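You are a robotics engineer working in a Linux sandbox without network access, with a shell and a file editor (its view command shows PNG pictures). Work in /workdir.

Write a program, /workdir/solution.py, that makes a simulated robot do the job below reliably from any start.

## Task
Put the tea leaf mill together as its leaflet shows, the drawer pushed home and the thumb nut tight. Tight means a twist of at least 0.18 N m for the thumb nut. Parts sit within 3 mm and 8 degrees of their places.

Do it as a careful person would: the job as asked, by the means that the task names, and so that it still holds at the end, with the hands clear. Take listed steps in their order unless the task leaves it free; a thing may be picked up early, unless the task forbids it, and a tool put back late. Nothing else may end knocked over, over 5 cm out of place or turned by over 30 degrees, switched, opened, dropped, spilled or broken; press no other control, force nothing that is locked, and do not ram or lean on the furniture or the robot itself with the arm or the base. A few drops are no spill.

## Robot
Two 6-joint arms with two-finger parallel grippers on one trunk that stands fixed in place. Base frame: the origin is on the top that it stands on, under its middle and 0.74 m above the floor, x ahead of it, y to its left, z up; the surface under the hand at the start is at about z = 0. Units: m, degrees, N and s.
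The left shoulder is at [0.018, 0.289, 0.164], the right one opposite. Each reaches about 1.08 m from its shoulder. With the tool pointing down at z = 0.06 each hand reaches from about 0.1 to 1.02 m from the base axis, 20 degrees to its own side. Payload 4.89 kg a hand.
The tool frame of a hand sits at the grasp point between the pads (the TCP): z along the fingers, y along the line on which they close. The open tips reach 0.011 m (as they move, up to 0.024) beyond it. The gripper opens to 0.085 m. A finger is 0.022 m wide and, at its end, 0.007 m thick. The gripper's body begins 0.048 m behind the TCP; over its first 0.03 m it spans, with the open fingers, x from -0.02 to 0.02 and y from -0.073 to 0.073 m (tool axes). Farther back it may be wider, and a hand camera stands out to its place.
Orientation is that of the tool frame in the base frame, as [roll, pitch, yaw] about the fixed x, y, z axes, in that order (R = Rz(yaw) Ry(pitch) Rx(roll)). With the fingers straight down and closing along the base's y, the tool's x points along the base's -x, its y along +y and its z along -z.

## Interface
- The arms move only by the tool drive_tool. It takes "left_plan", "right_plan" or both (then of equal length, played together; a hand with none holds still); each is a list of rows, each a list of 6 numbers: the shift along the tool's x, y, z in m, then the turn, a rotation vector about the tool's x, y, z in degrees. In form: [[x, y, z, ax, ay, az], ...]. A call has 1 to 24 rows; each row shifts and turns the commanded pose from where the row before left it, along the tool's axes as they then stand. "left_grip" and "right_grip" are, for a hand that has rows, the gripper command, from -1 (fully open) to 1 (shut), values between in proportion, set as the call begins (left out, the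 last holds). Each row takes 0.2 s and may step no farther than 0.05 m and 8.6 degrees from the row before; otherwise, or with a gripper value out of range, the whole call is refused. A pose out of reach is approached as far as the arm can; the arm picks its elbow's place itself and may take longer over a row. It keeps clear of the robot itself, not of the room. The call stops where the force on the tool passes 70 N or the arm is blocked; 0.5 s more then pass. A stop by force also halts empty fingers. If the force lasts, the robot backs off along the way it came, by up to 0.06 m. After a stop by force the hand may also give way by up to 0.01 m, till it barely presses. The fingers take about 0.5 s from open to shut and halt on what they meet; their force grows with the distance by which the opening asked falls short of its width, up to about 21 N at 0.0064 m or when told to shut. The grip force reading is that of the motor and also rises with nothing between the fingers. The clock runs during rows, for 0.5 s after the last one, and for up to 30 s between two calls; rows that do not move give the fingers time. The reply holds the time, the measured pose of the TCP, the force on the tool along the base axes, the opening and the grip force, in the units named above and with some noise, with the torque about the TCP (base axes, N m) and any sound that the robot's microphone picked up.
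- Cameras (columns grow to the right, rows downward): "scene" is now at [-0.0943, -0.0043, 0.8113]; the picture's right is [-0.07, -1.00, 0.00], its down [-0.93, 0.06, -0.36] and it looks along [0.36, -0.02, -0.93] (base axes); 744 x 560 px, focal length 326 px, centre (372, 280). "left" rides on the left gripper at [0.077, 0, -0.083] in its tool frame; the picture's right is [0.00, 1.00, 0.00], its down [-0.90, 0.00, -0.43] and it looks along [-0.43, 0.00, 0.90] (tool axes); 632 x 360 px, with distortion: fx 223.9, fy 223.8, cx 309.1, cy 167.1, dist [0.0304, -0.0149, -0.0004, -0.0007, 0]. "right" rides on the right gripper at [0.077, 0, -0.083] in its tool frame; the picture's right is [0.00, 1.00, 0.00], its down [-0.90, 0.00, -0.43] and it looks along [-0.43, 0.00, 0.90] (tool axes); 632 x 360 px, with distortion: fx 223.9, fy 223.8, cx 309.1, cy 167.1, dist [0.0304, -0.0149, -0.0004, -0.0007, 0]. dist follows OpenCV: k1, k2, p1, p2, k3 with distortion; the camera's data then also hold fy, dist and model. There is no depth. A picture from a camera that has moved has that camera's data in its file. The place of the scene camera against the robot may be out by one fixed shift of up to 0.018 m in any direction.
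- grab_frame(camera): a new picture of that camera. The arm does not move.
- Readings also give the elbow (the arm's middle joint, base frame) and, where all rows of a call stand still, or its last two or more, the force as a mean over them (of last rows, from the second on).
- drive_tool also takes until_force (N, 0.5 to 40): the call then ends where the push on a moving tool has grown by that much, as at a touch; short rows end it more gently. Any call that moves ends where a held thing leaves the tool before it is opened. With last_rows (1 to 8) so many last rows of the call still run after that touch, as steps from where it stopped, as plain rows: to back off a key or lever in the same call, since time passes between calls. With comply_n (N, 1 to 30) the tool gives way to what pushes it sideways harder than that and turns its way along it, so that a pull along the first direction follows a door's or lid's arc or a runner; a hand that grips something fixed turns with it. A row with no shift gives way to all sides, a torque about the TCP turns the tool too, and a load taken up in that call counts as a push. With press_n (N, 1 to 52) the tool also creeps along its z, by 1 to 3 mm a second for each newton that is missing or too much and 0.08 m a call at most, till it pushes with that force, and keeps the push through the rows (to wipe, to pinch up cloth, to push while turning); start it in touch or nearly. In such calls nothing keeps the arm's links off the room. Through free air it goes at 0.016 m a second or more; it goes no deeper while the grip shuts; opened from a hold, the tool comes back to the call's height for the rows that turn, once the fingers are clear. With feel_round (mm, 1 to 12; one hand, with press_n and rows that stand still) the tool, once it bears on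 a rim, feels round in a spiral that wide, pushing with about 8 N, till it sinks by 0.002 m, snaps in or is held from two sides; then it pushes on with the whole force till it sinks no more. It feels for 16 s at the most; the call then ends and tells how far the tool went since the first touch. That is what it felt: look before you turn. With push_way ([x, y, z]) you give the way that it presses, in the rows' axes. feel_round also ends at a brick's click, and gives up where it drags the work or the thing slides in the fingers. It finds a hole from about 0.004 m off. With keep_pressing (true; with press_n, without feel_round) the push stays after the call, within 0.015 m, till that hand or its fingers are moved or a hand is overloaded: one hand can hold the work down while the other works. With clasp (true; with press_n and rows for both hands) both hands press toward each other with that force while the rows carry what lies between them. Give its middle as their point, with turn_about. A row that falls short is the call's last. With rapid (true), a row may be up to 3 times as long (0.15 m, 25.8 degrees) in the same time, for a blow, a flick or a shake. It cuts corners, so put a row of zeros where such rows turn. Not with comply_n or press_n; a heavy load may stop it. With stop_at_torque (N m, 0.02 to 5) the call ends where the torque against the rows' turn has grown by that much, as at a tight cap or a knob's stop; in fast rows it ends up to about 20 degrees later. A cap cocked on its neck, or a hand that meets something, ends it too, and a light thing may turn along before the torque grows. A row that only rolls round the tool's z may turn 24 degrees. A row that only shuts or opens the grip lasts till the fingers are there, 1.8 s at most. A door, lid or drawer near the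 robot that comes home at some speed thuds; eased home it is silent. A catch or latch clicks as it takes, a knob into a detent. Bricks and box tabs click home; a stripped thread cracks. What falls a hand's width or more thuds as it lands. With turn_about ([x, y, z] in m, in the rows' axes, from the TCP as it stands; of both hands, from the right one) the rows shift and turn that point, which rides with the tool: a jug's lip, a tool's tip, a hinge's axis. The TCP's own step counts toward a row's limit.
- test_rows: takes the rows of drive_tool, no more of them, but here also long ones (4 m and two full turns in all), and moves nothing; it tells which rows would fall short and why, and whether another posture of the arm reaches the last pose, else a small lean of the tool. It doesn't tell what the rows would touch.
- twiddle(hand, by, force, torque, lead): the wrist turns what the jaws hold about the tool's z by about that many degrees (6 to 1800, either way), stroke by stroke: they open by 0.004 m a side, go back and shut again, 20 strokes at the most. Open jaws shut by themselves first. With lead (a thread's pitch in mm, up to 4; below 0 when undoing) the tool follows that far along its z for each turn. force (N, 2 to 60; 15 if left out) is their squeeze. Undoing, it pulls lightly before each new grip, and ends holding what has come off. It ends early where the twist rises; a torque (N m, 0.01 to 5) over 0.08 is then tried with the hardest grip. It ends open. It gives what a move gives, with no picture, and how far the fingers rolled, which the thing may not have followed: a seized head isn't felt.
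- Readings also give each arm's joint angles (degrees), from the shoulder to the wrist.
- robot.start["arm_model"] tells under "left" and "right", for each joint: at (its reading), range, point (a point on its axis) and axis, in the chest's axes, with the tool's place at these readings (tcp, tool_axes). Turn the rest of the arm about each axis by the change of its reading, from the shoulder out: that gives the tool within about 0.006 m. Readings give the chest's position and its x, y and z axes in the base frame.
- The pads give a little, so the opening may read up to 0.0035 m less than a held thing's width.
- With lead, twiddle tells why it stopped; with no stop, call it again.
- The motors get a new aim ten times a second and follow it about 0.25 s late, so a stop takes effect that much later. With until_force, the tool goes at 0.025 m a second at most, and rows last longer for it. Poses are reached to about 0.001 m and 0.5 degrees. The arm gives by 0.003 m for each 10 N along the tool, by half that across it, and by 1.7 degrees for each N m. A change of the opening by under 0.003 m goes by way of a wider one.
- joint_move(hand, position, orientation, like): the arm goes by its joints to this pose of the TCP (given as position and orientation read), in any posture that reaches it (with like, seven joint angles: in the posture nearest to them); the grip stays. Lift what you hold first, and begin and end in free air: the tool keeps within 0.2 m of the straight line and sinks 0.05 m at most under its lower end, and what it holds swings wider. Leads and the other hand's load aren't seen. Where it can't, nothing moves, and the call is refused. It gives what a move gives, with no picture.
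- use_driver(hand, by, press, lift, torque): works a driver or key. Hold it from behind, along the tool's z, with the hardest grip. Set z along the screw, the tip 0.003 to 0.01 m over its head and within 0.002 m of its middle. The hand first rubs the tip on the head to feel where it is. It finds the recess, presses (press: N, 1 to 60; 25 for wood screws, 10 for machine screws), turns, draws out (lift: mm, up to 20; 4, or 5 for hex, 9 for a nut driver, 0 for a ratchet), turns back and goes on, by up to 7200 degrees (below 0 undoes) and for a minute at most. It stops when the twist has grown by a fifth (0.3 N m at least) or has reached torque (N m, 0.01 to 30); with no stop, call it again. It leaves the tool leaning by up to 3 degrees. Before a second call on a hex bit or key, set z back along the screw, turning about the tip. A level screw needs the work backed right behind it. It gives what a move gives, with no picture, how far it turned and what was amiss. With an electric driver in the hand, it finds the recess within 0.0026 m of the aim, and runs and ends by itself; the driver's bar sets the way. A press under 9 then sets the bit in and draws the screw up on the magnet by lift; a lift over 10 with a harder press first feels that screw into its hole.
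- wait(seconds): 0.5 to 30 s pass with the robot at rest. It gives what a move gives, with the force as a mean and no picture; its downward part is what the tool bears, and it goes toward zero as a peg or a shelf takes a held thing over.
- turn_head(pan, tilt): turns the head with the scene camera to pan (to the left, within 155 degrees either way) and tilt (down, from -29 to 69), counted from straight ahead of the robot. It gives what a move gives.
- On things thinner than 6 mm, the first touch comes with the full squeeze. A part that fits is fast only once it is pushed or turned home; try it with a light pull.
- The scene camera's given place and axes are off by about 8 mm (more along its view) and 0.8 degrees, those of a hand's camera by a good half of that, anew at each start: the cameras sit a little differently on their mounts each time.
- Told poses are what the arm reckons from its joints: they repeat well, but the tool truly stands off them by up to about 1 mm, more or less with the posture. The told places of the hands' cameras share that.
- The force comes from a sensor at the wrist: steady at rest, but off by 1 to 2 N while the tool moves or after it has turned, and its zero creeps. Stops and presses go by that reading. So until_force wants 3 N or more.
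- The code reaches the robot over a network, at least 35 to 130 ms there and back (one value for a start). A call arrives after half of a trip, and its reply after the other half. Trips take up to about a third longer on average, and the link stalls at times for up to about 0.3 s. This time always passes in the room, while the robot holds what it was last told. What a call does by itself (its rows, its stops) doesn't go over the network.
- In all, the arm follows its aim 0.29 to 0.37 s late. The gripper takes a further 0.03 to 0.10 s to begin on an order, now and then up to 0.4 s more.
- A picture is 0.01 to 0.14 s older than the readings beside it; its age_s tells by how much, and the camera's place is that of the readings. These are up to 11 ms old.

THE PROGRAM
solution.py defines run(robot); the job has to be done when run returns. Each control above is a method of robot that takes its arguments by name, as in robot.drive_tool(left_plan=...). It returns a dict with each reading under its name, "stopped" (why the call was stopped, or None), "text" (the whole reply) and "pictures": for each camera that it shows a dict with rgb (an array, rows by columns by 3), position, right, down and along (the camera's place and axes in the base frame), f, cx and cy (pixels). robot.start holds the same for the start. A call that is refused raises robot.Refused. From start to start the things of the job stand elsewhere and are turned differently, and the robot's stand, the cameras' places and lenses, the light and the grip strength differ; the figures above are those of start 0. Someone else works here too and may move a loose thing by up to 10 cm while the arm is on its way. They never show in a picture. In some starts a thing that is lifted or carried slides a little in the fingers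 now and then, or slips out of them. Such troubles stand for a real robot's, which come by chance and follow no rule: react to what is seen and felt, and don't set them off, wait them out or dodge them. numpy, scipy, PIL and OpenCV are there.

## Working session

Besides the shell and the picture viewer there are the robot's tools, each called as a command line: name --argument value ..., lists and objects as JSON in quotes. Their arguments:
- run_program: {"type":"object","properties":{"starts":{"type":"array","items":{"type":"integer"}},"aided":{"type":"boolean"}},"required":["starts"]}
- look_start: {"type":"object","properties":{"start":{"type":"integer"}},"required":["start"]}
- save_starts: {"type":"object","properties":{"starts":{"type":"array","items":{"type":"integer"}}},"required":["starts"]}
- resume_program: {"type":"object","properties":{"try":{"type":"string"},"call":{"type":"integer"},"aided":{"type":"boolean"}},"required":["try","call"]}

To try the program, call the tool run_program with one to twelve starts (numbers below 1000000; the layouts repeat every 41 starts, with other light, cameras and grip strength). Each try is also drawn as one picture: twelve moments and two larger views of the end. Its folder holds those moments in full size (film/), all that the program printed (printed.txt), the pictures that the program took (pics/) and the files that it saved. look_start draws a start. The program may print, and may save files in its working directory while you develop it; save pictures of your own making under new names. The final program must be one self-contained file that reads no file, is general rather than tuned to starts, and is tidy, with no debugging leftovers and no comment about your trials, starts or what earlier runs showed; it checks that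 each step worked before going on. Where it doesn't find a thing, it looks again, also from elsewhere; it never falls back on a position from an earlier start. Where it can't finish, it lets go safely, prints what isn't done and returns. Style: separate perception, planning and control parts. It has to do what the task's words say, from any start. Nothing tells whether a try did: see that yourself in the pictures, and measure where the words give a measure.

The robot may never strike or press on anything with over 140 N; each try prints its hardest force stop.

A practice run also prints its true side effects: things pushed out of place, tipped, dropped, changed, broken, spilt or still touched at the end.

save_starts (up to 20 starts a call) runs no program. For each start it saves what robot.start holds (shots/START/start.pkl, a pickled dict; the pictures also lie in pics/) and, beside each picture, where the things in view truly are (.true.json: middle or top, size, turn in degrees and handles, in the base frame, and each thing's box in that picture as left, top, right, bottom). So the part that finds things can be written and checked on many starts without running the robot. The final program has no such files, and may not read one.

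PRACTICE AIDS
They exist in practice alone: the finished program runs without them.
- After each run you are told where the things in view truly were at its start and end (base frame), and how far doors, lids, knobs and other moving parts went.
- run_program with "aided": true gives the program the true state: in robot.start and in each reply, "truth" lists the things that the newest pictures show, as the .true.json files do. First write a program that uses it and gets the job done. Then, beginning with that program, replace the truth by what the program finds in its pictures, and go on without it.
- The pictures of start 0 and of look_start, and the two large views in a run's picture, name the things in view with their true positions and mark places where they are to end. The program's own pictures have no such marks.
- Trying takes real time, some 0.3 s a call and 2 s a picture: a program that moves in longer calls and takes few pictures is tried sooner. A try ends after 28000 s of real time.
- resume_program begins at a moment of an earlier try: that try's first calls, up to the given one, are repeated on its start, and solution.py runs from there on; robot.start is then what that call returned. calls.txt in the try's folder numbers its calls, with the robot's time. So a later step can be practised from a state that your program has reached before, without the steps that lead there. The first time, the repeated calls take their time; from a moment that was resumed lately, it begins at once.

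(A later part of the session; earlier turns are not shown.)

```bash
cd /workdir && wc -l src/*.py dev/*.py && cat src/a_geometry.py src/b_parts.py
```

```text
   168 src/a_geometry.py
   300 src/b_parts.py
   527 src/c_perception.py
   666 src/d_planning.py
   265 src/e_control.py
   286 src/f_job.py
     7 dev/build.py
    97 dev/bundle.py
    17 dev/crops.py
    40 dev/data.py
     8 dev/ed.py
    12 dev/edges.py
    30 dev/feas.py
    21 dev/fingers.py
    74 dev/fit0.py
    15 dev/fit_mill.py
    26 dev/fit_parts.py
    20 dev/fit_parts2.py
     6 dev/fmt.py
    15 dev/geo.py
    13 dev/kin0.py
    13 dev/lg.py
    20 dev/m_dbg.py
    12 dev/m_dbg2.py
    22 dev/mast.py
    67 dev/mock.py
     6 dev/mont.py
    36 dev/probe_an.py
    15 dev/rect.py
    28 dev/resume.py
     9 dev/show.py
  2212 dev/sol.py
    11 dev/stats0.py
    23 dev/t_cal.py
     8 dev/t_close.py
    31 dev/t_col.py
    15 dev/t_err.py
    19 dev/t_find.py
    18 dev/t_hold.py
    17 dev/t_kin.py
    15 dev/t_leaf.py
    12 dev/t_seat.py
    29 dev/t_self.py
    14 dev/t_self2.py
    10 dev/t_self3.py
    20 dev/t_track.py
    27 dev/truth.py
    52 dev/x2.py
    28 dev/x_aid.py
    22 dev/x_c1.py
    20 dev/x_c2.py
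    34 dev/x_common.py
    42 dev/x_e1.py
    26 dev/x_e2.py
    25 dev/x_e3.py
    29 dev/x_e4.py
    12 dev/x_e5.py
    27 dev/x_e6.py
    14 dev/x_e7.py
   105 dev/x_log.py
    28 dev/x_probe.py
  5786 total
import itertools
from dataclasses import dataclass, field, replace
from functools import cache, cached_property

import cv2
import numpy as np
from scipy.sparse.csgraph import dijkstra
from scipy.spatial.transform import Rotation

# =============================================================================
# Geometry: frames and shapes
# =============================================================================

X, Y, Z = range(3)
AXES = np.eye(3)
UP = AXES[Z]


def first(options):
    """The first option that is not None, or None."""
    return next((option for option in options if option is not None), None)


def unit(v):
    return v / np.maximum(np.linalg.norm(v, axis=-1, keepdims=True), 1e-12)


def wrap(degrees):
    return (degrees + 180.0) % 360.0 - 180.0


def heading(degrees):
    """The level unit vector at this azimuth."""
    a = np.radians(degrees)
    return np.stack([np.cos(a), np.sin(a), np.zeros_like(a)], axis=-1)


def azimuth(v):
    return np.degrees(np.arctan2(v[..., 1], v[..., 0]))


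class Frame:
    """A rigid transform: a position and axes (the columns of R)."""

    def __init__(self, p=(0.0, 0.0, 0.0), R=None):
        self.p = np.array(p, float)
        self.R = np.eye(3) if R is None else np.array(R, float)

    @staticmethod
    def upright(x, y, z=0.0, yaw=0.0):
        return Frame((x, y, z), Rotation.from_euler("z", yaw, degrees=True).as_matrix())

    @staticmethod
    def twist(v):
        """From a shift (m) and a rotation vector (rad)."""
        return Frame(v[:3], cv2.Rodrigues(np.array(v[3:], float))[0])

    def __mul__(self, other):
        return Frame(self.p + self.R @ other.p, self.R @ other.R)

    def __call__(self, points):
        return np.asarray(points) @ self.R.T + self.p

    def local(self, points):
        return (np.asarray(points) - self.p) @ self.R

    def inverse(self):
        return Frame(-self.p @ self.R, self.R.T)

    @property
    def yaw(self):
        return float(azimuth(self.R[:, 0]))

    @property
    def lean(self):
        return float(np.degrees(np.arccos(np.clip(self.R[2, 2], -1.0, 1.0))))


class Shape:
    """A closed triangle mesh with a material on each face."""

    CREASE = np.cos(np.radians(35.0))

    def __init__(self, vertices, faces, materials, pieces=None):
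        self.vertices = np.array(vertices, float)
        self.pieces = pieces or [self.vertices]  # the corners of each of the solids that it is made of
        self.faces = np.array(faces, int)
        self.materials = np.array(materials)
        a, b, c = self.vertices[self.faces].transpose(1, 0, 2)
        cross = np.cross(b - a, c - a)
        self.areas = np.linalg.norm(cross, axis=1) / 2
        self.normals = unit(cross)
        owner = {(f[i], f[(i + 1) % 3]): n for n, f in enumerate(self.faces.tolist()) for i in range(3)}
        edges = np.array([(i, j, n, owner[j, i]) for (i, j), n in owner.items() if i < j])
        bend = np.sum(self.normals[edges[:, 2]] * self.normals[edges[:, 3]], axis=1)
        edges, bend = edges[bend < 0.99999], bend[bend < 0.99999]
        self.edge_ends, self.edge_faces = edges[:, :2], edges[:, 2:]
        self.creased = bend < self.CREASE

    def __add__(self, other):
        return Shape(np.vstack([self.vertices, other.vertices]),
                     np.vstack([self.faces, other.faces + len(self.vertices)]),
                     np.concatenate([self.materials, other.materials]), self.pieces + other.pieces)

    def at(self, frame):
        return Shape(frame(self.vertices), self.faces, self.materials, [frame(piece) for piece in self.pieces])

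    @cached_property
    def samples(self):
        """Points spread evenly over the outside, with their normals times the area of each, and their materials."""
        count = 500
        face = np.searchsorted(np.cumsum(self.areas), (np.arange(count) + 0.5) / count * self.areas.sum())
        shares = np.random.default_rng(0).dirichlet((1, 1, 1), count)
        points = np.einsum("nk,nkj->nj", shares, self.vertices[self.faces[face]])
        outside = np.zeros(count, bool)
        for eye in unit(np.array([*itertools.product((-1, 1), (-1, 1), (-2, 2)), UP, -UP])):
            facing = self.normals[face] @ eye > 0
            outside |= facing & ~hidden(points - eye, self.vertices[self.faces] - eye)
        face = face[outside]
        return points[outside], self.normals[face] * self.areas.sum() / count, self.materials[face]


def hidden(points, triangles):
    """Which points lie behind a triangle, as seen from the origin."""
    a, b, c = triangles.transpose(1, 0, 2)
    normals = np.cross(b - a, c - a)
    offsets = np.sum(normals * a, axis=1)
    a, b, c, normals, offsets = (v[offsets < 0] for v in (a, b, c, normals, offsets))
    rays = unit(points)
    inside = (rays @ np.cross(a, b).T <= 0) & (rays @ np.cross(b, c).T <= 0) & (rays @ np.cross(c, a).T <= 0)
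    depth = offsets / np.minimum(rays @ normals.T, -1e-15)
    return (inside & (depth < np.linalg.norm(points, axis=1)[:, None] - 0.0008)).any(axis=1)


def sweep(loops, material, hollow):
    """Joins loops of equal length: up the outside, then (if hollow) down the inside."""
    loops = np.array(loops, float)
    count, n = loops.shape[:2]
    faces = []
    for k in range(count if hollow else count - 1):
        low, high = k * n, (k + 1) % count * n
        for i in range(n):
            j = (i + 1) % n
            faces += [(low + i, low + j, high + j), (low + i, high + j, high + i)]
    if not hollow:
        top = (count - 1) * n
        for i in range(1, n - 1):
            faces += [(0, i + 1, i), (top, top + i, top + i + 1)]
    return Shape(loops.reshape(-1, 3) / 1000, faces, [material] * len(faces))


def lathe(material, profile, hollow=True, sides=32):
    """A body of revolution from (radius, height) pairs in mm."""
    rim = heading(np.arange(sides) * 360.0 / sides)
    return sweep([rim * r + UP * z for r, z in profile], material, hollow)


def rectangle(x0, x1, y0, y1, z):
    return [(x0, y0, z), (x1, y0, z), (x1, y1, z), (x0, y1, z)]


def block(material, x0, x1, y0, y1, z0, z1):
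    """A box with these bounds in mm."""
    return sweep([rectangle(x0, x1, y0, y1, z0), rectangle(x0, x1, y0, y1, z1)], material, False)


def square(half, z):
    return rectangle(-half, half, -half, half, z)


# =============================================================================
# The things of the job (lengths of shapes in mm, all others in m)
# =============================================================================


@dataclass(frozen=True)
class Hold:
    """A way to take an upright part between the pads."""

    point: tuple  # in the part's frame: what the pads meet on, and the lowest that they may reach
    width: float
    tilts: tuple  # of the tool, the best first
    yaws: tuple = ()  # of the tool against the part; none where any will do


@dataclass(frozen=True)
class Pinch:
    """A way to take a part that has fallen over: along one of its axes, which must lie level."""

    axis: int
    point: tuple  # in the part's frame: between the middles of the pads
    width: float


@dataclass(frozen=True, eq=False)
class Thing:
    """Its frame lies in its foot, with z up as it stands in the finished mill."""

    name: str
    shape: Shape
    round: bool = False
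    likeness: int = 1  # how many times in a turn it looks much the same
    seat: tuple = ()  # its place in the mill's frame
    preset: float = 0.0  # how far round it is put on, for the nut to drag it back
    release: float = 0.0  # how far over its seat the fingers let go of it
    holds: tuple = ()  # to fit it
    spare_holds: tuple = ()  # only to fetch it from an awkward place
    falls: tuple = ()  # how else it may come to lie: turned about which of its axes, and how far
    pinches: tuple = ()
    inner: Frame = Frame()  # the part's own frame in this one

    @property
    def part(self):
        return self

    @property
    def settled(self):
        return self

    @property
    def forms(self):
        """As it stands, and as it may lie."""
        return [self, *(tipped(self, *fall) for fall in self.falls)]

    @cached_property
    def bounds(self):
        return self.shape.vertices.min(axis=0), self.shape.vertices.max(axis=0)

    @property
    def height(self):
        return float(self.bounds[1][2])

    @property
    def middle(self):
        return (self.bounds[0] + self.bounds[1]) / 2

    @cached_property
    def radius(self):
        return float(np.linalg.norm((self.shape.vertices - self.middle)[:, :2], axis=1).max())


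@dataclass(frozen=True, eq=False)
class Fallen(Thing):
    """A part that is turned about one of its axes. Its frame lies on the table under it."""

    upright: Thing = None
    axis: int = X
    angle: float = 0.0

    @property
    def part(self):
        return self.upright

    @property
    def settled(self):
        """The form in which it comes to rest if it is let go like this."""
        angles = [0, *(angle for axis, angle in self.part.falls if axis == self.axis)]
        return tipped(self.part, self.axis, min(angles, key=lambda angle: abs(angle - self.angle)))


@cache
def tipped(part, axis, angle):
    if angle == 0:
        return part
    turn = Frame.twist(np.r_[0, 0, 0, np.radians(angle) * AXES[axis]]) * Frame(-UP * part.middle)
    inner = Frame(-UP * turn(part.shape.vertices).min(axis=0)) * turn
    still_round = part.round and angle % 180 == 0
    return Fallen(part.name, part.shape.at(inner), still_round, likeness=1 if still_round or part is CRANK else 2,
                  upright=part, axis=axis, angle=angle, inner=inner)


FACING_FRONT = Rotation.from_euler("x", 90, degrees=True).as_matrix()
ANY_TILT = (0, -32, -50)

# The drawer's slot opens toward the mill's -y; the crank is to point along its +x.
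MILL = Thing(
    "leaf mill base",
    block("iron", -65.4, 65.4, -65.4, 65.4, 0, 11.2)
    + block("walnut", -52.7, -29.3, -52.7, 52.7, 11.2, 50.4)
    + block("walnut", 29.3, 52.7, -52.7, 52.7, 11.2, 50.4)
    + block("walnut", -29.3, 29.3, 31, 52.6, 11.2, 50.4)
    + block("walnut", -55.3, 55.3, -55.3, 55.3, 50.4, 75)
    + lathe("brass", [(32.7, 75), (32.7, 80.9), (25.8, 80.9), (25.8, 75)], sides=48)
    + lathe("steel", [(5, 75), (5, 147.5)], hollow=False, sides=16)
    + block("steel", -3.5, 3.5, -3.5, 3.5, 147.5, 158)
    + lathe("steel", [(2.3, 158), (2.3, 170)], hollow=False, sides=16),
    likeness=4, holds=(Hold((0, 0, 0.112), 0.010, (0,)),))
SPINDLE_TIP, THREAD_LEAD = 0.170, 0.00125
KNOB_HOME = -0.0705  # along the mill's y: the end of the drawer's knob

DRAWER = Thing(
    "powder drawer",
    sweep([rectangle(-27.9, 27.9, -40.3, 34.5, 0), rectangle(-27.9, 27.9, -40.3, 34.5, 34),
           rectangle(-24.7, 24.7, -36.8, 31.8, 34), rectangle(-24.7, 24.7, -36.8, 31.8, 3.1)], "beech", False)
    + (sweep([rectangle(-25.9, 25.9, -14.9, 14.9, -40.5), rectangle(-27.9, 27.9, -17, 17, -34.5)], "beech", False)
       + lathe("brass", [(3.7, 40.3), (3.7, 48.1), (7.8, 48.5), (7.8, 58.7), (5.9, 60.8)], False, 16)
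       ).at(Frame((0, 0, 0.017), FACING_FRONT)),
    likeness=2, seat=(0, -0.010, 0.014),
    holds=(Hold((0, -0.025, 0.008), 0.056, (-32, -42), (-90,)),),
    spare_holds=(*(Hold((0, y, 0.008), 0.056, ANY_TILT, (-90, 90)) for y in (-0.02, 0, 0.02)),
                 *(Hold((0, y, 0.014), 0.004, (0, -20), (0, 180)) for y in (-0.038, 0.038)),
                 *(Hold((x, 0, 0.014), 0.004, (0, -32), (-90, 90)) for x in (-0.026, 0.026))),
    falls=((X, -90), (X, -180), (Y, 90), (Y, -90)),
    pinches=(Pinch(X, (0, 0, 0.017), 0.056), Pinch(Y, (0, 0.036, 0.03), 0.008), Pinch(Z, (0, 0, 0.017), 0.034)))
CONE = Thing(
    "burr cone",
    lathe("ceramic", [(16, 0), (16.1, 9.3), (10.1, 26), (5.2, 26), (5.2, 0)]),
    round=True, seat=(0, 0, 0.075), release=0.0075,
    holds=(Hold((0, 0, 0.002), 0.032, (-32, -42)),),
    spare_holds=(Hold((0, 0, 0.002), 0.032, ANY_TILT),),
    falls=((X, 110), (X, 180)),
    pinches=(Pinch(X, (0, 0, 0.009), 0.032), Pinch(Z, (0, 0, 0.013), 0.026)))
RING = Thing(
    "burr ring",
    lathe("iron", [(23.7, 0), (23.7, 20), (19.7, 20), (19.7, 0)]),
    round=True, seat=(0, 0, 0.075),
    holds=(Hold((0, 0, 0.008), 0.048, (-32, -42)),),
    spare_holds=(Hold((0, 0, 0.004), 0.048, ANY_TILT),),
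    falls=((X, 90),),
    pinches=(Pinch(X, (0, 0, 0.01), 0.048), Pinch(Z, (0, 0, 0.01), 0.02)))
HOPPER = Thing(
    "copper hopper",
    lathe("copper", [(27.6, 0), (27, 19), (28.4, 44), (29.2, 50), (27, 50), (25.4, 19), (24.8, 0)]),
    round=True, seat=(0, 0, 0.081),
    holds=(Hold((0, 0, 0.028), 0.058, (0,)), Hold((0, 0, 0.025), 0.058, (-32,))),
    spare_holds=(Hold((0, 0, 0.025), 0.058, ANY_TILT),),
    falls=((X, 90), (X, 180)),
    pinches=(Pinch(X, (0, 0, 0.028), 0.058), Pinch(Z, (0, 0, 0.025), 0.05)))
LID = Thing(
    "hopper lid",
    lathe("iron", [(23.5, 0), (23.5, 6), (29, 6), (29, 10), (11.4, 11.8), (11.4, 22.8), (5.2, 22.8), (5.2, 0)]),
    round=True, seat=(0, 0, 0.125),
    holds=(Hold((0, 0, 0.014), 0.023, (0, -32)),),
    spare_holds=(Hold((0, 0, 0.014), 0.023, ANY_TILT),),
    falls=((X, 90), (X, 180)),
    pinches=(Pinch(X, (0, 0, 0.008), 0.058), Pinch(Z, (0, 0, 0.011), 0.023)))
CRANK = Thing(
    "mill crank",
    sweep([square(9.6, 0), square(9.6, 10.8), square(4.3, 10.8), square(4.3, 0)], "steel", True)
    + block("steel", 9.6, 76, -5.5, 5.5, 1, 4.2)
    + lathe("walnut", [(7.8, 6), (10.6, 15.7), (10.6, 30), (8, 35)], False, 16).at(Frame((0.072, 0, 0))),
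    seat=(0, 0, 0.147), preset=4.5,
    holds=(Hold((0, 0, 0.002), 0.020, (0,), (0, 180)), Hold((0, 0, 0.002), 0.020, (-25,), (180,))),
    spare_holds=(Hold((0, 0, 0.002), 0.020, ANY_TILT, (180,)), Hold((0.072, 0, 0.014), 0.021, ANY_TILT)),
    falls=((X, 90), (X, -90), (Y, -162)),
    pinches=(Pinch(X, (0.072, 0, 0.024), 0.021), Pinch(Y, (0, 0, 0.005), 0.02), Pinch(Z, (0, 0, 0.005), 0.011)))
NUT = Thing(
    "thumb nut",
    lathe("brass", [(7, 0), (7, 4), (14, 4), (14, 13.4), (13.1, 15), (3, 15), (3, 0)]),
    round=True, seat=(0, 0, 0.158), release=0.007,
    holds=(Hold((0, 0, 0.005), 0.028, (0,)),),
    spare_holds=(Hold((0, 0, 0.003), 0.028, ANY_TILT),),
    falls=((X, 90), (X, 180)),
    pinches=(Pinch(X, (0, 0, 0.009), 0.028), Pinch(Z, (0, 0, 0.0075), 0.015)))

STEPS = (DRAWER, CONE, RING, HOPPER, LID, CRANK, NUT)  # in the leaflet's order

# The leaflet leans back from its foot line: x points behind it, y along the line.
LEAFLET_HALF_WIDTH, LEAFLET_TOP, LEAFLET_LEAN, LEAFLET_DEPTH = 0.21, 0.265, 0.134, 0.193
LEAFLET_FACE, LEAFLET_BACK = (sweep([rectangle(x, x + 1, -210, 210, 0), rectangle(134, 135, -210, 210, 265)], "paper", False)
                              for x in (0, 192))
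LEAFLET = Thing("leaflet", LEAFLET_FACE + LEAFLET_BACK)

FULL_OPENING = 0.085


def tip_reach(opening):
    """How far the finger tips reach beyond the TCP."""
    return float(np.interp(opening, [0.0, 0.018, 0.030, 0.042, 0.055, 0.068, 0.085],
                           [0.0240, 0.0242, 0.0235, 0.0222, 0.0200, 0.0166, 0.0109]))


@cache
def mill_shape(fitted):
    return sum((part.shape.at(Frame(part.seat)) for part in fitted), MILL.shape)


@dataclass
class Load:
    """A part in a hand. Its frames are given in the tool frame."""

    form: Thing  # the part, as it is to be set down
    hold: Hold | Pinch
    taken: Frame  # how it sat in the hand when the fingers shut
    for_fitting: bool = True  # else it is to be set down again
    looked: Frame = None  # how it then seemed to sit, to the camera
    slip: Frame = Frame()  # how it has moved since
    misses: int = 0  # how often it has failed to go in

    @property
    def part(self):
        return self.form.part

    @property
    def spoilt(self):
        """Whether it had better be set down and taken anew."""
        change = self.pads.inverse() * self.slip * self.pads
        return self.misses > 1 or change.p[2] < -0.008 or change.lean > 12

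    @property
    def in_tool(self):
        return self.slip * self.taken

    @property
    def pads(self):
        """Where the pads bear on it, with y from pad to pad and z along the part's own."""
        up = unit(self.in_tool.R[:, 2] * (1, 0, 1))
        return Frame((0, 0, tip_reach(self.hold.width) - 0.008), np.column_stack([np.cross((0, 1, 0), up), (0, 1, 0), up]))


class Setback(Exception):
    """A step did not go as planned."""


def expect(condition, otherwise):
    if not condition:
        raise Setback(otherwise)
    return condition


class Places(dict):
    """By thing: where it stands or lies by itself."""

    def __missing__(self, thing):
        raise Setback(f"the {thing.name} is not where it was")


@dataclass
class World:
    """What is known of the room. Places are frames in the robot's base frame."""

    wall: float = 0.52  # y of the wall along the table's left edge; at the least, just beyond the left arm's foot
    table: np.ndarray = None  # its least and its greatest x and y
    places: Places = field(default_factory=Places)
    last_seen: dict = field(default_factory=dict)  # by part: the same, also when it has gone from there
    tumbled: set = field(default_factory=set)  # the parts that may lie any way up
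    loads: dict = field(default_factory=dict)  # side: what that hand holds
    fitted: tuple = ()
    front_known: bool = False  # till then, the mill's place may be out by quarter turns
    caution: float = 0.0  # how much wider a berth than usual the arms give each other and the mast

    @property
    def floor(self):
        """The height above which a hand is clear of all that may be moved, or is not found yet."""
        return 0.19 if LEAFLET in self.places else 0.3

    def loose(self, thing):
        return thing not in self.fitted and all(load.part is not thing for load in self.loads.values())

    def form(self, part):
        """The part as it stands or lies; None where its place is not known."""
        return first(thing for thing in self.places if thing.part is part)

    def forget(self, part):
        self.places.pop(self.form(part), None)

    def put(self, thing, place):
        self.forget(thing.part)
        self.places[thing] = self.last_seen[thing.part] = place

    def shape(self, thing):
        return mill_shape(self.fitted) if thing is MILL else thing.shape

    def seat(self, part):
        return self.places[MILL] * Frame.upright(*part.seat, part.preset)

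    def everything(self):
        return {**self.places, **{part: self.seat(part) for part in self.fitted if MILL in self.places}}
```

```bash
cd /workdir && cat src/c_perception.py
```

```text
# =============================================================================
# Perception
# =============================================================================


# How each material differs from the table: hue and its spread (degrees), usual saturation, range of brightness (logs).
MATERIALS = {
    "paper": (-12, 30, 0.10, -0.9, 1.0),
    "ceramic": (-22, 25, 0.11, -0.5, 1.0),
    "steel": (-45, 30, 0.13, -0.9, 1.5),
    "iron": (-55, 30, 0.12, -2.2, -0.2),
    "walnut": (10, 30, 0.40, -1.8, 0.1),
    "beech": (45, 14, 0.42, -1.3, 0.4),
    "copper": (38, 20, 0.60, -2.3, 0.3),
    "brass": (63, 14, 0.55, -1.2, 1.0),
}
GLARING = ("steel", "brass")  # these may shine white


def ramp(values, zero, one):
    return np.clip((values - zero) / (one - zero), 0, 1)


def finger_hulls(opening):
    """Convex point sets that cover what a hand's camera sees of its own gripper, in the tool frame."""
    half, tip = opening / 2, tip_reach(opening)
    hulls = [list(itertools.product((-0.032, 0.032), (-0.04, 0.04), (-0.052, -0.1)))]
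    for s, (depth, outline) in itertools.product((-1, 1), (
            (0.0115, [(half + y, tip - z) for y in (0, 0.008) for z in (0, 0.038)]),
            (0.014, [(half + y, tip - z) for y, z in ((0.004, 0.018), (0.012, 0.018), (0, 0.04),
                                                      (-0.004, 0.056), (0.022, 0.05))]),
            (0.02, [(half, tip - 0.045), (half + 0.022, tip - 0.046), (0.05 + 0.27 * opening, -0.075),
                    (0.012, -0.06), (0.02, -0.09)]))):
        hulls.append([(x, s * y, z) for x in (-depth, depth) for y, z in outline])
    return hulls


def camera_frame(picture):
    axes = np.column_stack([picture["right"], picture["down"], picture["along"]])
    return Frame(picture["position"], Rotation.from_matrix(axes).as_matrix())


class View:
    """A picture of a hand's camera, freed of distortion.

    It is given the hand's frame and opening, the camera's told place on it, and the capsules of the other links.
    """

    def __init__(self, picture, hand, opening, camera, capsules, offset=None):
        self.focal = np.array([picture["f"], picture.get("fy", picture["f"])], float)
        self.centre = np.array([picture["cx"], picture["cy"]], float)
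        self.size = np.array(picture["rgb"].shape[1::-1])
        lens = np.array([[self.focal[0], 0, self.centre[0]], [0, self.focal[1], self.centre[1]], [0, 0, 1]])
        maps = cv2.initUndistortRectifyMap(lens, np.array(picture.get("dist", np.zeros(5)), float), None, lens,
                                           tuple(self.size), cv2.CV_32FC1)
        self.rgb = cv2.remap(np.float32(picture["rgb"]), *maps, cv2.INTER_CUBIC,
                             borderMode=cv2.BORDER_REPLICATE).clip(0, 255)
        self.framed = (np.dstack(maps) > 1).all(axis=2) & (np.dstack(maps) < self.size - 2).all(axis=2)
        self.hand, self.opening, self.told, self.capsules = hand, opening, hand * camera, capsules
        self.aim(offset)

    def aim(self, offset):
        """Sets how the camera truly sits against its told place (None: not known yet), and what the robot hides."""
        self.frame = self.told * (offset or Frame())
        self.calibrated = offset is not None
        fingers = np.zeros(self.size[::-1], np.uint8)
        for hull in finger_hulls(self.opening):
            self.cover(fingers, self.hand(hull))
        spare = 5 if offset else 31
        blocked = cv2.dilate(fingers, np.ones((spare, spare), np.uint8)) > 0
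        balls = np.vstack([np.c_[np.linspace(a, b, n), np.full(n, radius + 0.004)] for a, b, radius in self.capsules
                           for n in [2 + int(2 * np.linalg.norm(b - a) / radius)]])
        centres = balls[:, :3] - self.frame.p
        tangent = np.sqrt(np.maximum(np.sum(centres**2, axis=1) - balls[:, 3]**2, 1e-6))
        links = (self.rays @ centres.T > tangent).any(axis=2)
        self.open = self.framed & ~blocked & ~self.enlarged(links)

    @property
    def rays(self):
        """The directions of a coarse grid of pixels, in the base frame."""
        grid = np.dstack(np.meshgrid(*(np.arange(1.5, n, 4) for n in self.size)))
        return unit(np.dstack([(grid - self.centre) / self.focal, np.ones(grid.shape[:2])])) @ self.frame.R.T

    def enlarged(self, coarse):
        return cv2.resize(np.float32(coarse), tuple(self.size)) > 0.25

    def pixels(self, seen):
        """Of points in the camera's frame."""
        return seen[..., :2] / np.maximum(seen[..., 2:], 0.01) * self.focal + self.centre

    def project(self, points):
        return self.pixels(self.frame.local(points))

    def blur(self, point):
        """How far out it may be in telling where on the table this point is, for the camera's unsteady aim."""
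        sight = self.frame.p - point
        return 0.004 * np.linalg.norm(sight) ** 3 / max(sight[2], 0.01) ** 2

    def cover(self, mask, points):
        """Fills the convex outline of the points."""
        cv2.fillConvexPoly(mask, cv2.convexHull(np.int32(self.project(points).round())), 1)

    def lookup(self, image, pixels):
        """The image's values at these pixels; zero beyond its border."""
        columns, rows = np.moveaxis(np.int32(pixels + 0.5), -1, 0)
        return image[rows.clip(0, self.size[1] - 1), columns.clip(0, self.size[0] - 1)] * (
            (pixels > 0) & (pixels < self.size - 1)).all(axis=-1)

    @cached_property
    def grain(self):
        """The usual step in the root of the colour across a line where there is no edge."""
        smooth = cv2.blur(np.sqrt(self.rgb + 8), (3, 1))
        return float(np.median(np.linalg.norm(smooth[2:] - smooth[:-2], axis=2)[self.open[1:-1]]))

    def on_level(self, z):
        """Where the rays of the coarse grid meet this level; far away for those that do not."""
        rays = self.rays
        return self.frame.p + rays * (self.frame.p[2] - z) / np.maximum(-rays[..., 2:], 1e-3)

    @cached_property
    def colours(self):
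        """Hue, saturation and brightness, as they differ from those of the table, which is the greenest large area."""
        red, green, blue = np.moveaxis(np.log(cv2.GaussianBlur(self.rgb, (0, 0), 0.9) + 5), 2, 0)
        logs = np.dstack([red - green, green - blue, (red + green + blue) / 3])
        ground = self.on_level(0)
        likely = self.open[2::4, 2::4] & (np.abs(ground[..., :2] - (0.33, 0)) < (0.4, 0.5)).all(axis=2)
        spots = logs[2::4, 2::4][likely if likely.sum() > 200 else self.open[2::4, 2::4]]
        spots = spots[spots[:, 2] >= np.percentile(spots[:, 2], 90) - 1.0]
        tries = spots[::len(spots) // 150 + 1]
        alike = np.linalg.norm(tries[:, None, :2] - spots[:, :2], axis=2) < 0.03
        large = alike.sum(axis=1) >= 0.3 * alike.sum(axis=1).max()
        table = np.median(spots[alike[large][tries[large, 0].argmin()]], axis=0)
        for _ in range(3):
            table = np.median(spots[np.linalg.norm(spots[:, :2] - table[:2], axis=1) < 0.03], axis=0)
        logs -= table
        return azimuth(logs), np.hypot(logs[..., 0], logs[..., 1]), logs[..., 2]

    @cached_property
    def evidence(self):
        """By material, for each pixel: 1 where it looks like that, -1 like the table, -0.2 like neither."""
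        hue, saturation, brightness = map(np.float32, self.colours)
        maps = {}
        for material, (own_hue, spread, usual, darkest, lightest) in MATERIALS.items():
            like = (ramp(np.abs(wrap(hue - own_hue)), 1.3 * spread, 0.6 * spread)
                    * ramp(saturation, 0.15 * usual, 0.45 * usual) * ramp(saturation, 3 * usual, 2 * usual)
                    * ramp(brightness, darkest - 0.25, darkest) * ramp(brightness, lightest + 0.25, lightest))
            if material in GLARING:
                like = np.maximum(like, 0.7 * ramp(brightness, 0.15, 0.35))
            maps[material] = ramp(saturation, 0.025, 0.055) * (0.8 + 1.2 * like) - 1
        return maps

    def table_bounds(self):
        """The least and the greatest x and y of the table that it shows."""
        _, saturation, brightness = self.colours
        table = np.uint8((saturation < 0.035) & (brightness > -0.8) & self.open)
        table = cv2.morphologyEx(table, cv2.MORPH_OPEN, np.ones((9, 9), np.uint8))[2::4, 2::4]
        _, labels, sizes, _ = cv2.connectedComponentsWithStats(table)
        points = self.on_level(0)[labels == 1 + sizes[1:, cv2.CC_STAT_AREA].argmax()]
        return np.percentile(points[:, :2], (0.1, 99.9), axis=0)


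def outline(view, body, hiders, spacing=2.5):
    """Points on the visible edges of a body, in its own frame, and the edges' normals in the picture."""
    shape, seen = body.shape, view.frame.inverse() * body.place
    corners = seen(shape.vertices)
    facing = (np.sum((shape.normals @ seen.R.T) * corners[shape.faces[:, 0]], axis=1) < 0)[shape.edge_faces]
    ends = shape.edge_ends[(facing[:, 0] != facing[:, 1]) | facing.all(axis=1) & shape.creased]
    spans = np.diff(view.pixels(corners[ends]), axis=1)[:, 0]
    lengths = np.minimum(np.linalg.norm(spans, axis=1), 400)
    marks = np.arange(spacing / 2, lengths.sum(), spacing)
    edge = np.searchsorted(np.cumsum(lengths), marks)
    share = ((np.cumsum(lengths)[edge] - marks) / lengths[edge])[:, None]
    points = shape.vertices[ends[edge, 0]] * share + shape.vertices[ends[edge, 1]] * (1 - share)
    normals = unit(spans[edge]) @ [[0, 1], [-1, 0]]
    pixels = view.pixels(seen(points))
    shown = (seen(points)[:, 2] > 0.03) & view.lookup(view.open, pixels + 2 * normals) & view.lookup(
        view.open, pixels - 2 * normals)
    for hider in hiders:
        corners = view.frame.local(hider.place(hider.shape.vertices))
        box = view.pixels(corners)
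        near = shown & (pixels >= box.min(axis=0)).all(axis=1) & (pixels <= box.max(axis=0)).all(axis=1)
        if near.any():
            shown[near] = ~hidden(seen(points[near]), corners[hider.shape.faces])
    return points[shown], normals[shown]


def edges_near(view, pixels, normals, reach):
    """Looks along each normal for an edge: its offset in pixels, and its strength against the picture's grain."""
    offsets = np.arange(-reach - 1.25, reach + 1.3, 0.25)
    line = pixels[:, None] + offsets[:, None] * normals[:, None]
    along = (normals @ [[0, -1], [1, 0]])[:, None]
    profile = sum(cv2.remap(view.rgb, np.float32(line + k * along), None, cv2.INTER_CUBIC) for k in (-1, 0, 1)) / 3
    noise = 2 * np.sqrt(profile.mean(axis=(1, 2)) + 8) * (view.grain + 0.04)
    step = np.linalg.norm(profile[:, 8:] - profile[:, :-8], axis=2) / noise[:, None]
    before, peak, after, offsets = step[:, :-2], step[:, 1:-1], step[:, 2:], offsets[5:-5]
    score = np.minimum(peak, 15) * np.exp(-(offsets / reach) ** 2) * ((peak > before) & (peak >= after))
    best = np.arange(len(score)), score.argmax(axis=1)
    bend = np.minimum(before[best] - 2 * peak[best] + after[best], -1e-6)
    found = score[best] > 0
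    return (offsets[best[1]] + 0.125 * (before[best] - after[best]) / bend) * found, peak[best] * found


@dataclass
class Body:
    """A shape at a place. Its slack gives the likely errors: along its axes in mm, then about them in degrees."""

    shape: Shape
    place: Frame
    slack: tuple = (0, 0, 0, 0, 0, 0)
    support: float = 0.0  # the share of its visible outline that was found on edges
    points: int = 0  # how many points of its outline were visible
    colour: float = 0.0  # the mean evidence of the pixels that it covers
    share: float = 0.0  # how much of it can be seen

    @property
    def quality(self):
        return self.colour * self.support**2 * min(self.share / 0.5, 1) * (self.points >= 15)

    @property
    def merit(self):
        """To choose among ways that one thing may lie: the points of its outline that were found, less the others."""
        return self.points * (2 * self.support - 1)


def fit_edges(views, bodies, others=(), reach=0.006, mount_slack=(0,) * 6, view_slack=(0,) * 6):
    """Moves the bodies till their outlines lie on the pictures' edges; the others only hide them.

    The camera's mount, and its place in each view, may give as well. Returns the bodies and the mount's change.
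    """
    slacks = [body.slack for body in bodies] + [mount_slack] + [view_slack] * len(views)
    spread = (np.maximum(slacks, 1e-4) * np.repeat([0.001, np.pi / 180], 3)).ravel()
    change = np.zeros((len(slacks), 6))
    frames, mount = [view.frame for view in views], len(bodies)
    for narrowing in (1, 0.7, 0.45, 0.3, 0.15, 0.05, 0, 0):
        moved = [replace(body, place=body.place * Frame.twist(step), support=0.0, points=0)
                 for body, step in zip(bodies, change)]
        rows, misses, weights = [np.zeros((0, len(spread)))], [np.zeros(0)], [np.zeros(0)]
        for (v, view), (b, body) in itertools.product(enumerate(views, mount + 1), enumerate(moved)):
            view.frame = frames[v - mount - 1] * Frame.twist(change[mount] + change[v])
            points, normals = outline(view, body, [*moved, *others])
            if len(points) < 10:
                continue
            seen = view.frame.local(body.place(points))
            span = np.clip(round(4 * narrowing * reach * view.focal[0] / np.median(seen[:, 2])) / 4, 1.5, 25)
            offsets, strengths = edges_near(view, view.pixels(seen), normals, span)
            pull = normals * view.focal / seen[:, 2:]
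            pull = np.c_[pull, -np.sum(pull * seen[:, :2], axis=1) / seen[:, 2]]
            own = pull @ view.frame.R.T @ body.place.R
            row = np.zeros((len(points), len(slacks), 6))
            row[:, b] = np.c_[own, np.cross(points, own)]
            row[:, mount] = row[:, v] = -np.c_[pull, np.cross(seen, pull)]
            rows.append(row.reshape(len(points), -1) * spread / span)
            misses.append(offsets / span)
            weights.append(np.clip((strengths - 2) / 6, 0, 1))
            body.support += np.sum((strengths > 2.5) & (np.abs(offsets) < 1))
            body.points += len(points)
        rows, misses, weights = np.vstack(rows), np.concatenate(misses), np.concatenate(weights)
        step = np.zeros(len(spread))
        for scale in (1.0, 0.7, 0.5, 0.4, 0.4):
            trust = weights / (1 + ((misses - rows @ step) / scale) ** 2) ** 2
            step = np.linalg.solve(rows.T @ (trust[:, None] * rows) + np.eye(len(step)),
                                   rows.T @ (trust * misses) - change.ravel() / spread)
        change += (step * spread).reshape(-1, 6)
    for view, frame in zip(views, frames):
        view.frame = frame
    return [replace(last, place=body.place * Frame.twist(step), support=last.support / max(last.points, 1))
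            for body, last, step in zip(bodies, moved, change)], Frame.twist(change[mount])


def best_place(score, middle, step, reach, yaws):
    """Searches the table round a point, coarse to fine, for the place and yaw with the highest score."""
    turn = yaws[1] - yaws[0] if len(yaws) > 1 else 0
    for _ in range(4):
        grid = np.arange(-reach, reach + 1) * step
        points = middle + np.array(list(itertools.product(grid, grid, [0.0])))
        scores = np.array([score(points, yaw) for yaw in yaws])
        row, column = np.unravel_index(scores.argmax(), scores.shape)
        yaw, middle = yaws[row], points[column]
        step, turn, reach = step / 2.2, turn / 2.2, 2
        yaws = np.unique(yaw + turn * np.arange(-2, 3))
    return Frame.upright(*middle, yaw)


class Search:
    """Looks in one view for things on the table, first by their colours and then by their edges."""

    GOOD = 0.25  # the least quality of a find

    def __init__(self, view, table, known=()):
        self.view, self.table, self.known = view, table, known
        self.unexplained = view.open.copy()
        for body in known:
            self.unexplained &= ~self.silhouette(body, 1)

    def silhouette(self, body, grown):
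        mask = np.zeros(self.unexplained.shape, np.uint8)
        for piece in body.shape.pieces:
            self.view.cover(mask, body.place(piece))
        return cv2.dilate(mask, np.ones((2 * grown + 1,) * 2, np.uint8)) > 0

    def within(self, points):
        return ((points[..., :2] > self.table[0] + 0.015) & (points[..., :2] < self.table[1] - 0.015)).all(axis=-1)

    def on_table(self, body):
        """Whether a body is within the table's bounds, and the table shows round it."""
        band = self.silhouette(body, 8) & ~self.silhouette(body, 2) & self.unexplained
        return self.within(body.place.p) and np.sum(self.view.colours[1][band] < 0.05) > 0.4 * band.sum()

    def cover_sum(self, shape, turn, points, images):
        """For the turned shape at each of the points: the images (by material) summed over it, and its apparent area."""
        samples, areas, materials = shape.samples
        spots = points[:, None] + turn(samples)
        sight = self.view.frame.p - spots
        weights = np.maximum(np.sum(areas @ turn.R.T * sight, axis=2), 0) / np.linalg.norm(sight, axis=2) ** 3
        pixels = self.view.project(spots)
        values = np.zeros(weights.shape)
        for material in np.unique(materials):
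            values[:, materials == material] = self.view.lookup(images[material], pixels[:, materials == material])
        return np.sum(values * self.view.lookup(self.unexplained, pixels) * weights, axis=1), weights.sum(axis=1)

    def colour(self, shape, place):
        """The mean evidence for a shape at a place, and the share of it that can be seen."""
        turn, point = Frame(R=place.R), place.p[None]
        (total,), (area,) = self.cover_sum(shape, turn, point, self.view.evidence)
        (seen,), _ = self.cover_sum(shape, turn, point, dict.fromkeys(MATERIALS, self.unexplained))
        return total / max(seen, 1e-9), seen / area

    def seeds(self, thing, near, count=3):
        """Where the thing's colours gather most."""
        view, ground = self.view, self.view.on_level(thing.middle[2])
        allowed = self.within(ground)
        if near is not None:
            allowed &= np.linalg.norm((ground - near.p)[..., :2], axis=2) < 0.13 + thing.radius
        like = np.max([view.evidence[material] for material in np.unique(thing.shape.materials)], axis=0)
        like = cv2.resize(np.maximum(like, 0) * self.unexplained, allowed.shape[::-1], interpolation=cv2.INTER_AREA)
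        heat = cv2.GaussianBlur(like * allowed, (0, 0), 0.12 * thing.radius * view.focal[0] / view.frame.p[2]) * allowed
        for _ in range(count):
            if heat.max() < 0.05:
                return
            seed = ground[np.unravel_index(heat.argmax(), heat.shape)] * (1, 1, 0)
            heat *= np.linalg.norm((ground - seed)[..., :2], axis=2) > 2 * thing.radius
            yield seed

    def refine(self, shape, place, reach):
        """The body that the edges show near this place."""
        along_view = 0.7 if self.view.calibrated else 6
        (body,), _ = fit_edges([self.view], [Body(shape, place, (10, 10, 0.3, 0, 0, 5))], self.known, reach,
                               view_slack=(0.5, 0.5, along_view, 0.1, 0.1, 0.1))
        body.colour, body.share = self.colour(shape, body.place)
        return body

    def turns(self, thing, shape, place, reach, yaw=None):
        """The bodies near this place in all the turns that look much the same; only the nearest to a yaw, if given."""
        places = [place * Frame.upright(0, 0, 0, turn) for turn in np.arange(0, 360, 360 / thing.likeness)]
        if yaw is not None:
            places = [min(places, key=lambda turned: abs(wrap(turned.yaw - yaw)))]
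        return [self.refine(shape, turned, reach) for turned in places]

    def candidates(self, thing, shape, near=None, yaw=None):
        """For each spot where the thing may be, anywhere or within a shove of the place near: its turns there."""
        centre = Frame(-thing.middle * (1, 1, 0))
        yaws = np.arange(0, 1 if thing.round else 360 / thing.likeness if thing is thing.part else 360, 15.0)
        for seed in self.seeds(thing, near):
            place = best_place(
                lambda points, turn: self.cover_sum(shape, Frame.upright(0, 0, 0, turn) * centre, points, self.view.evidence)[0],
                seed, thing.radius / 4, 4, yaws) * centre
            if np.prod(self.colour(shape, place)) > 0.12:
                yield self.turns(thing, shape, self.refine(shape, place, 0.003 + thing.radius / 12).place, 0.003, yaw)

    def find(self, thing, shape, near=None, yaw=None):
        """The best body for the thing; None where it is not seen."""
        found = [max(bodies, key=lambda body: body.merit) for bodies in self.candidates(thing, shape, near, yaw)]
        return max((body for body in found if body.quality > self.GOOD and self.on_table(body)),
                   key=lambda body: body.quality, default=None)


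def find_leaflet(views):
    """It stands beyond the parts and faces the robot. Returns its place, or None."""
    searches = [Search(view, None) for view in views]
    place = best_place(lambda points, yaw: sum(
        search.cover_sum(LEAFLET_FACE, Frame.upright(0, 0, 0, yaw), points, search.view.evidence)[0] for search in searches),
        np.array([0.5, 0, 0]), 0.035, 9, np.arange(-30.0, 31, 10))
    (body,), _ = fit_edges(views, [Body(LEAFLET_FACE, place, (15, 15, 0, 0, 0, 3))], reach=0.015,
                           view_slack=(4, 4, 5, 0.5, 0.5, 0.5))
    colours, shares = np.transpose([search.colour(LEAFLET_FACE, body.place) for search in searches])
    return body.place if colours @ shares > 0.4 * max(shares.sum(), 0.5) else None


SEARCH_ORDER = (MILL, DRAWER, HOPPER, LID, RING, CRANK, CONE, NUT)  # the large and plain ones first


def bodies_of(world, but=()):
    return [Body(world.shape(thing), place) for thing, place in world.places.items() if thing.part not in but]


def take_in(world, view, held=()):
    """Brings the world up to date with a view, in which the held bodies hide some of it. Returns the parts it shows."""
    shown = {}
    for part in filter(world.loose, SEARCH_ORDER):
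        search = Search(view, world.table, [*bodies_of(world, but=[part]), *held])
        form = world.form(part) or part
        shape, believed = world.shape(form), world.places.get(form)
        yaw = world.last_seen[MILL].yaw if part is MILL and MILL in world.last_seen else None
        colour, share = (0, 0) if believed is None else search.colour(shape, believed)
        body = None
        if share > 0.2:
            bodies = search.turns(form, shape, believed, 0.004 if view.calibrated else 0.012,
                                  None if form is DRAWER else believed.yaw)
            body = max(bodies, key=lambda turned: turned.merit + 10 * (turned is bodies[0]))
        if body is None or body.quality < 0.4:
            bar = body.quality + 0.05 if body else 0.5 if believed else 0
            for other_form in part.forms if part in world.tumbled else [form]:
                other = search.find(other_form, world.shape(other_form), believed, yaw)
                if other and other.quality > bar:
                    form, body, bar = other_form, other, other.quality
        if body and body.quality > 0.15:
            shown[part] = body
            blur = view.blur(body.place(form.middle))
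            if form not in world.places or blur < 0.004 or np.linalg.norm(body.place.p - believed.p) > 1.5 * blur:
                world.put(form, Frame.upright(*body.place.p[:2], 0, body.place.yaw))
        elif colour < -0.3 and share > 0.4:
            world.forget(part)
    return shown


def attitude(world, part, views):
    """The form and the place of a tumbled part that agree best with these close views; None if none does."""
    others, near, fits = bodies_of(world, but=[part]), world.last_seen[part], []
    for view, form in itertools.product(views, part.forms):
        for body in next(Search(view, world.table, others).candidates(form, form.shape, near), ()):
            (body,), _ = fit_edges(views, [Body(form.shape, body.place, (5, 5, 0.5, 0, 0, 5))], others, 0.004,
                                   view_slack=(0.4, 0.4, 0.4, 0.07, 0.07, 0.07))
            if body.support > 0.6:
                fits.append((body.merit, form, Frame.upright(*body.place.p[:2], 0, body.place.yaw)))
    return max(fits, key=lambda fit: fit[0])[1:] if fits else None


def calibrate(world, views):
    """How the camera of these views of the mill truly sits against its told place; None if they do not agree."""
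    places = [take_in(world, view).get(MILL) for view in views]
    if not all(places):
        return None
    middle = Frame(np.mean([body.place.p for body in places], axis=0) * (1, 1, 0), world.places[MILL].R)
    (mill,), mount = fit_edges(views, [Body(world.shape(MILL), middle, (10, 10, 0, 0, 0, 3))], bodies_of(world, but=[MILL]),
                               0.014, mount_slack=(6, 6, 6, 1, 1, 1))
    world.put(MILL, mill.place)
    for reach in (0.005, 0.003):
        things = set()
        for view in views:
            view.aim(mount)
            things.update(take_in(world, view))
        bodies = [Body(world.shape(thing), world.places[thing], (5, 5, 0, 0, 0, 3)) for thing in things & {*world.places}]
        _, change = fit_edges(views, bodies, bodies_of(world, but=things), reach,
                              mount_slack=(4, 4, 4, 0.8, 0.8, 0.8), view_slack=(0.4, 0.4, 0.4, 0.07, 0.07, 0.07))
        mount = mount * change
    for view in views:
        view.aim(mount)
    places = [take_in(world, view).get(MILL) for view in views]
    agree = all(places) and np.ptp([body.place.p for body in places], axis=0).max() < 0.003
    return mount if agree else None


def slot_signs(view, mill):
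    """For each quarter turn of the mill: how well the view shows its front, and how unlike its sides the middle is."""
    hue, saturation, brightness = view.colours
    images = saturation * np.cos(np.radians(hue)), saturation * np.sin(np.radians(hue)), brightness
    signs = np.zeros((4, 2))
    for quarter in range(4):
        place = mill * Frame.upright(0, 0, 0, 90 * quarter)
        sight = view.frame.p - place((0, -0.054, 0.04))
        pixels = view.project(place([[[(x, y, z) for x in xs for z in np.linspace(*zs, 5)]
                                      for xs in (np.linspace(-0.02, 0.02, 6), (-0.046, -0.042, -0.038, 0.038, 0.042, 0.046))]
                                     for y, zs in ((-0.0527, (0.02, 0.04)), (-0.0553, (0.058, 0.067)))]))
        facing = -unit(sight) @ place.R[:, 1]
        if facing > 0.2 and view.lookup(view.open, pixels).all():
            means = np.stack([view.lookup(image, pixels).mean(axis=2) for image in images], axis=-1)
            signs[quarter] = facing / np.linalg.norm(sight), np.linalg.norm(means[:, 0] - means[:, 1], axis=1).sum()
    return signs


def front_of(signs):
    """The quarter turn that brings the mill's frame round to its slot, from the signs of some views; None if unclear."""
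    signs = np.array([np.zeros((4, 2)), *signs])
    weights, contrasts = signs[signs[..., 0].argmax(axis=0), np.arange(4)].T
    contrasts = np.where(weights > 0.6, contrasts, 0.3)
    *_, second, best = np.argsort(contrasts)
    return best if contrasts[best] > contrasts[second] + 0.12 else None


def follow_load(view, load, others):
    """The body of a held part, which may have slid down or swung between the pads; the load is brought up to date.

    Only the change since the first view counts, so the errors of the camera and of the shape drop out.
    """
    def fit(shape, place, slack, reach=0.003):
        return fit_edges([view], [Body(shape, place, slack)], others, reach)[0][0]

    if not load.looked:
        slack = (3, 3, 3, 2, 2, 0 if load.form.round else 1)
        load.looked = view.hand.inverse() * fit(load.form.shape, view.hand * load.in_tool, slack, 0.004).place
    pads = view.hand * load.pads
    shape = load.form.shape.at(load.pads.inverse() * load.slip * load.looked)
    still = fit(shape, pads, (0,) * 6)
    moved = max((fit(shape, pads * Frame.twist((0, 0, -slide, 0, np.radians(swing), 0)), (0.3, 0, 4, 0, 4, 0))
                 for slide, swing in [(0, 0), *itertools.product((0.002, 0.005, 0.009), (0, 4, -4))]),
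                key=lambda body: body.support)
    if moved.support > max(still.support + 0.04, 0.6):
        load.slip = view.hand.inverse() * moved.place * load.pads.inverse() * load.slip
    return Body(load.form.shape, view.hand * load.slip * load.looked, support=max(still.support, moved.support))


def seat_check(view, world, part):
    """How far a fitted part stands out of its seat, the way that it went in; None if the mill looks more as if without it."""
    def fit(body, *others):
        return fit_edges([view], [body], others, 0.004)[0][0]

    rest = mill_shape(tuple(other for other in world.fitted if other is not part))
    bare = fit(Body(rest, world.places[MILL], (2, 2, 0, 0, 0, 1)))
    seat = bare.place * Frame(part.seat)
    out, slack = (-AXES[Y], (0.3, 5, 0.3, 0, 0, 0)) if part is DRAWER else (UP, (0.3, 0.3, 4, 1, 1, 0 if part.round else 5))
    bodies = [fit(Body(part.shape, seat * Frame(out * distance), slack), bare) for distance in np.arange(0, 0.04, 0.006)]
    body = max(bodies, key=lambda body: body.support)
    gain = body.merit + fit(Body(rest, bare.place), body).merit - fit(Body(rest, bare.place)).merit
    seat_check.body = body; seat_check.gain = gain / max(body.points, 1)
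    return seat.local(body.place.p) @ out if gain > 0.4 * body.points > 6 else None
```

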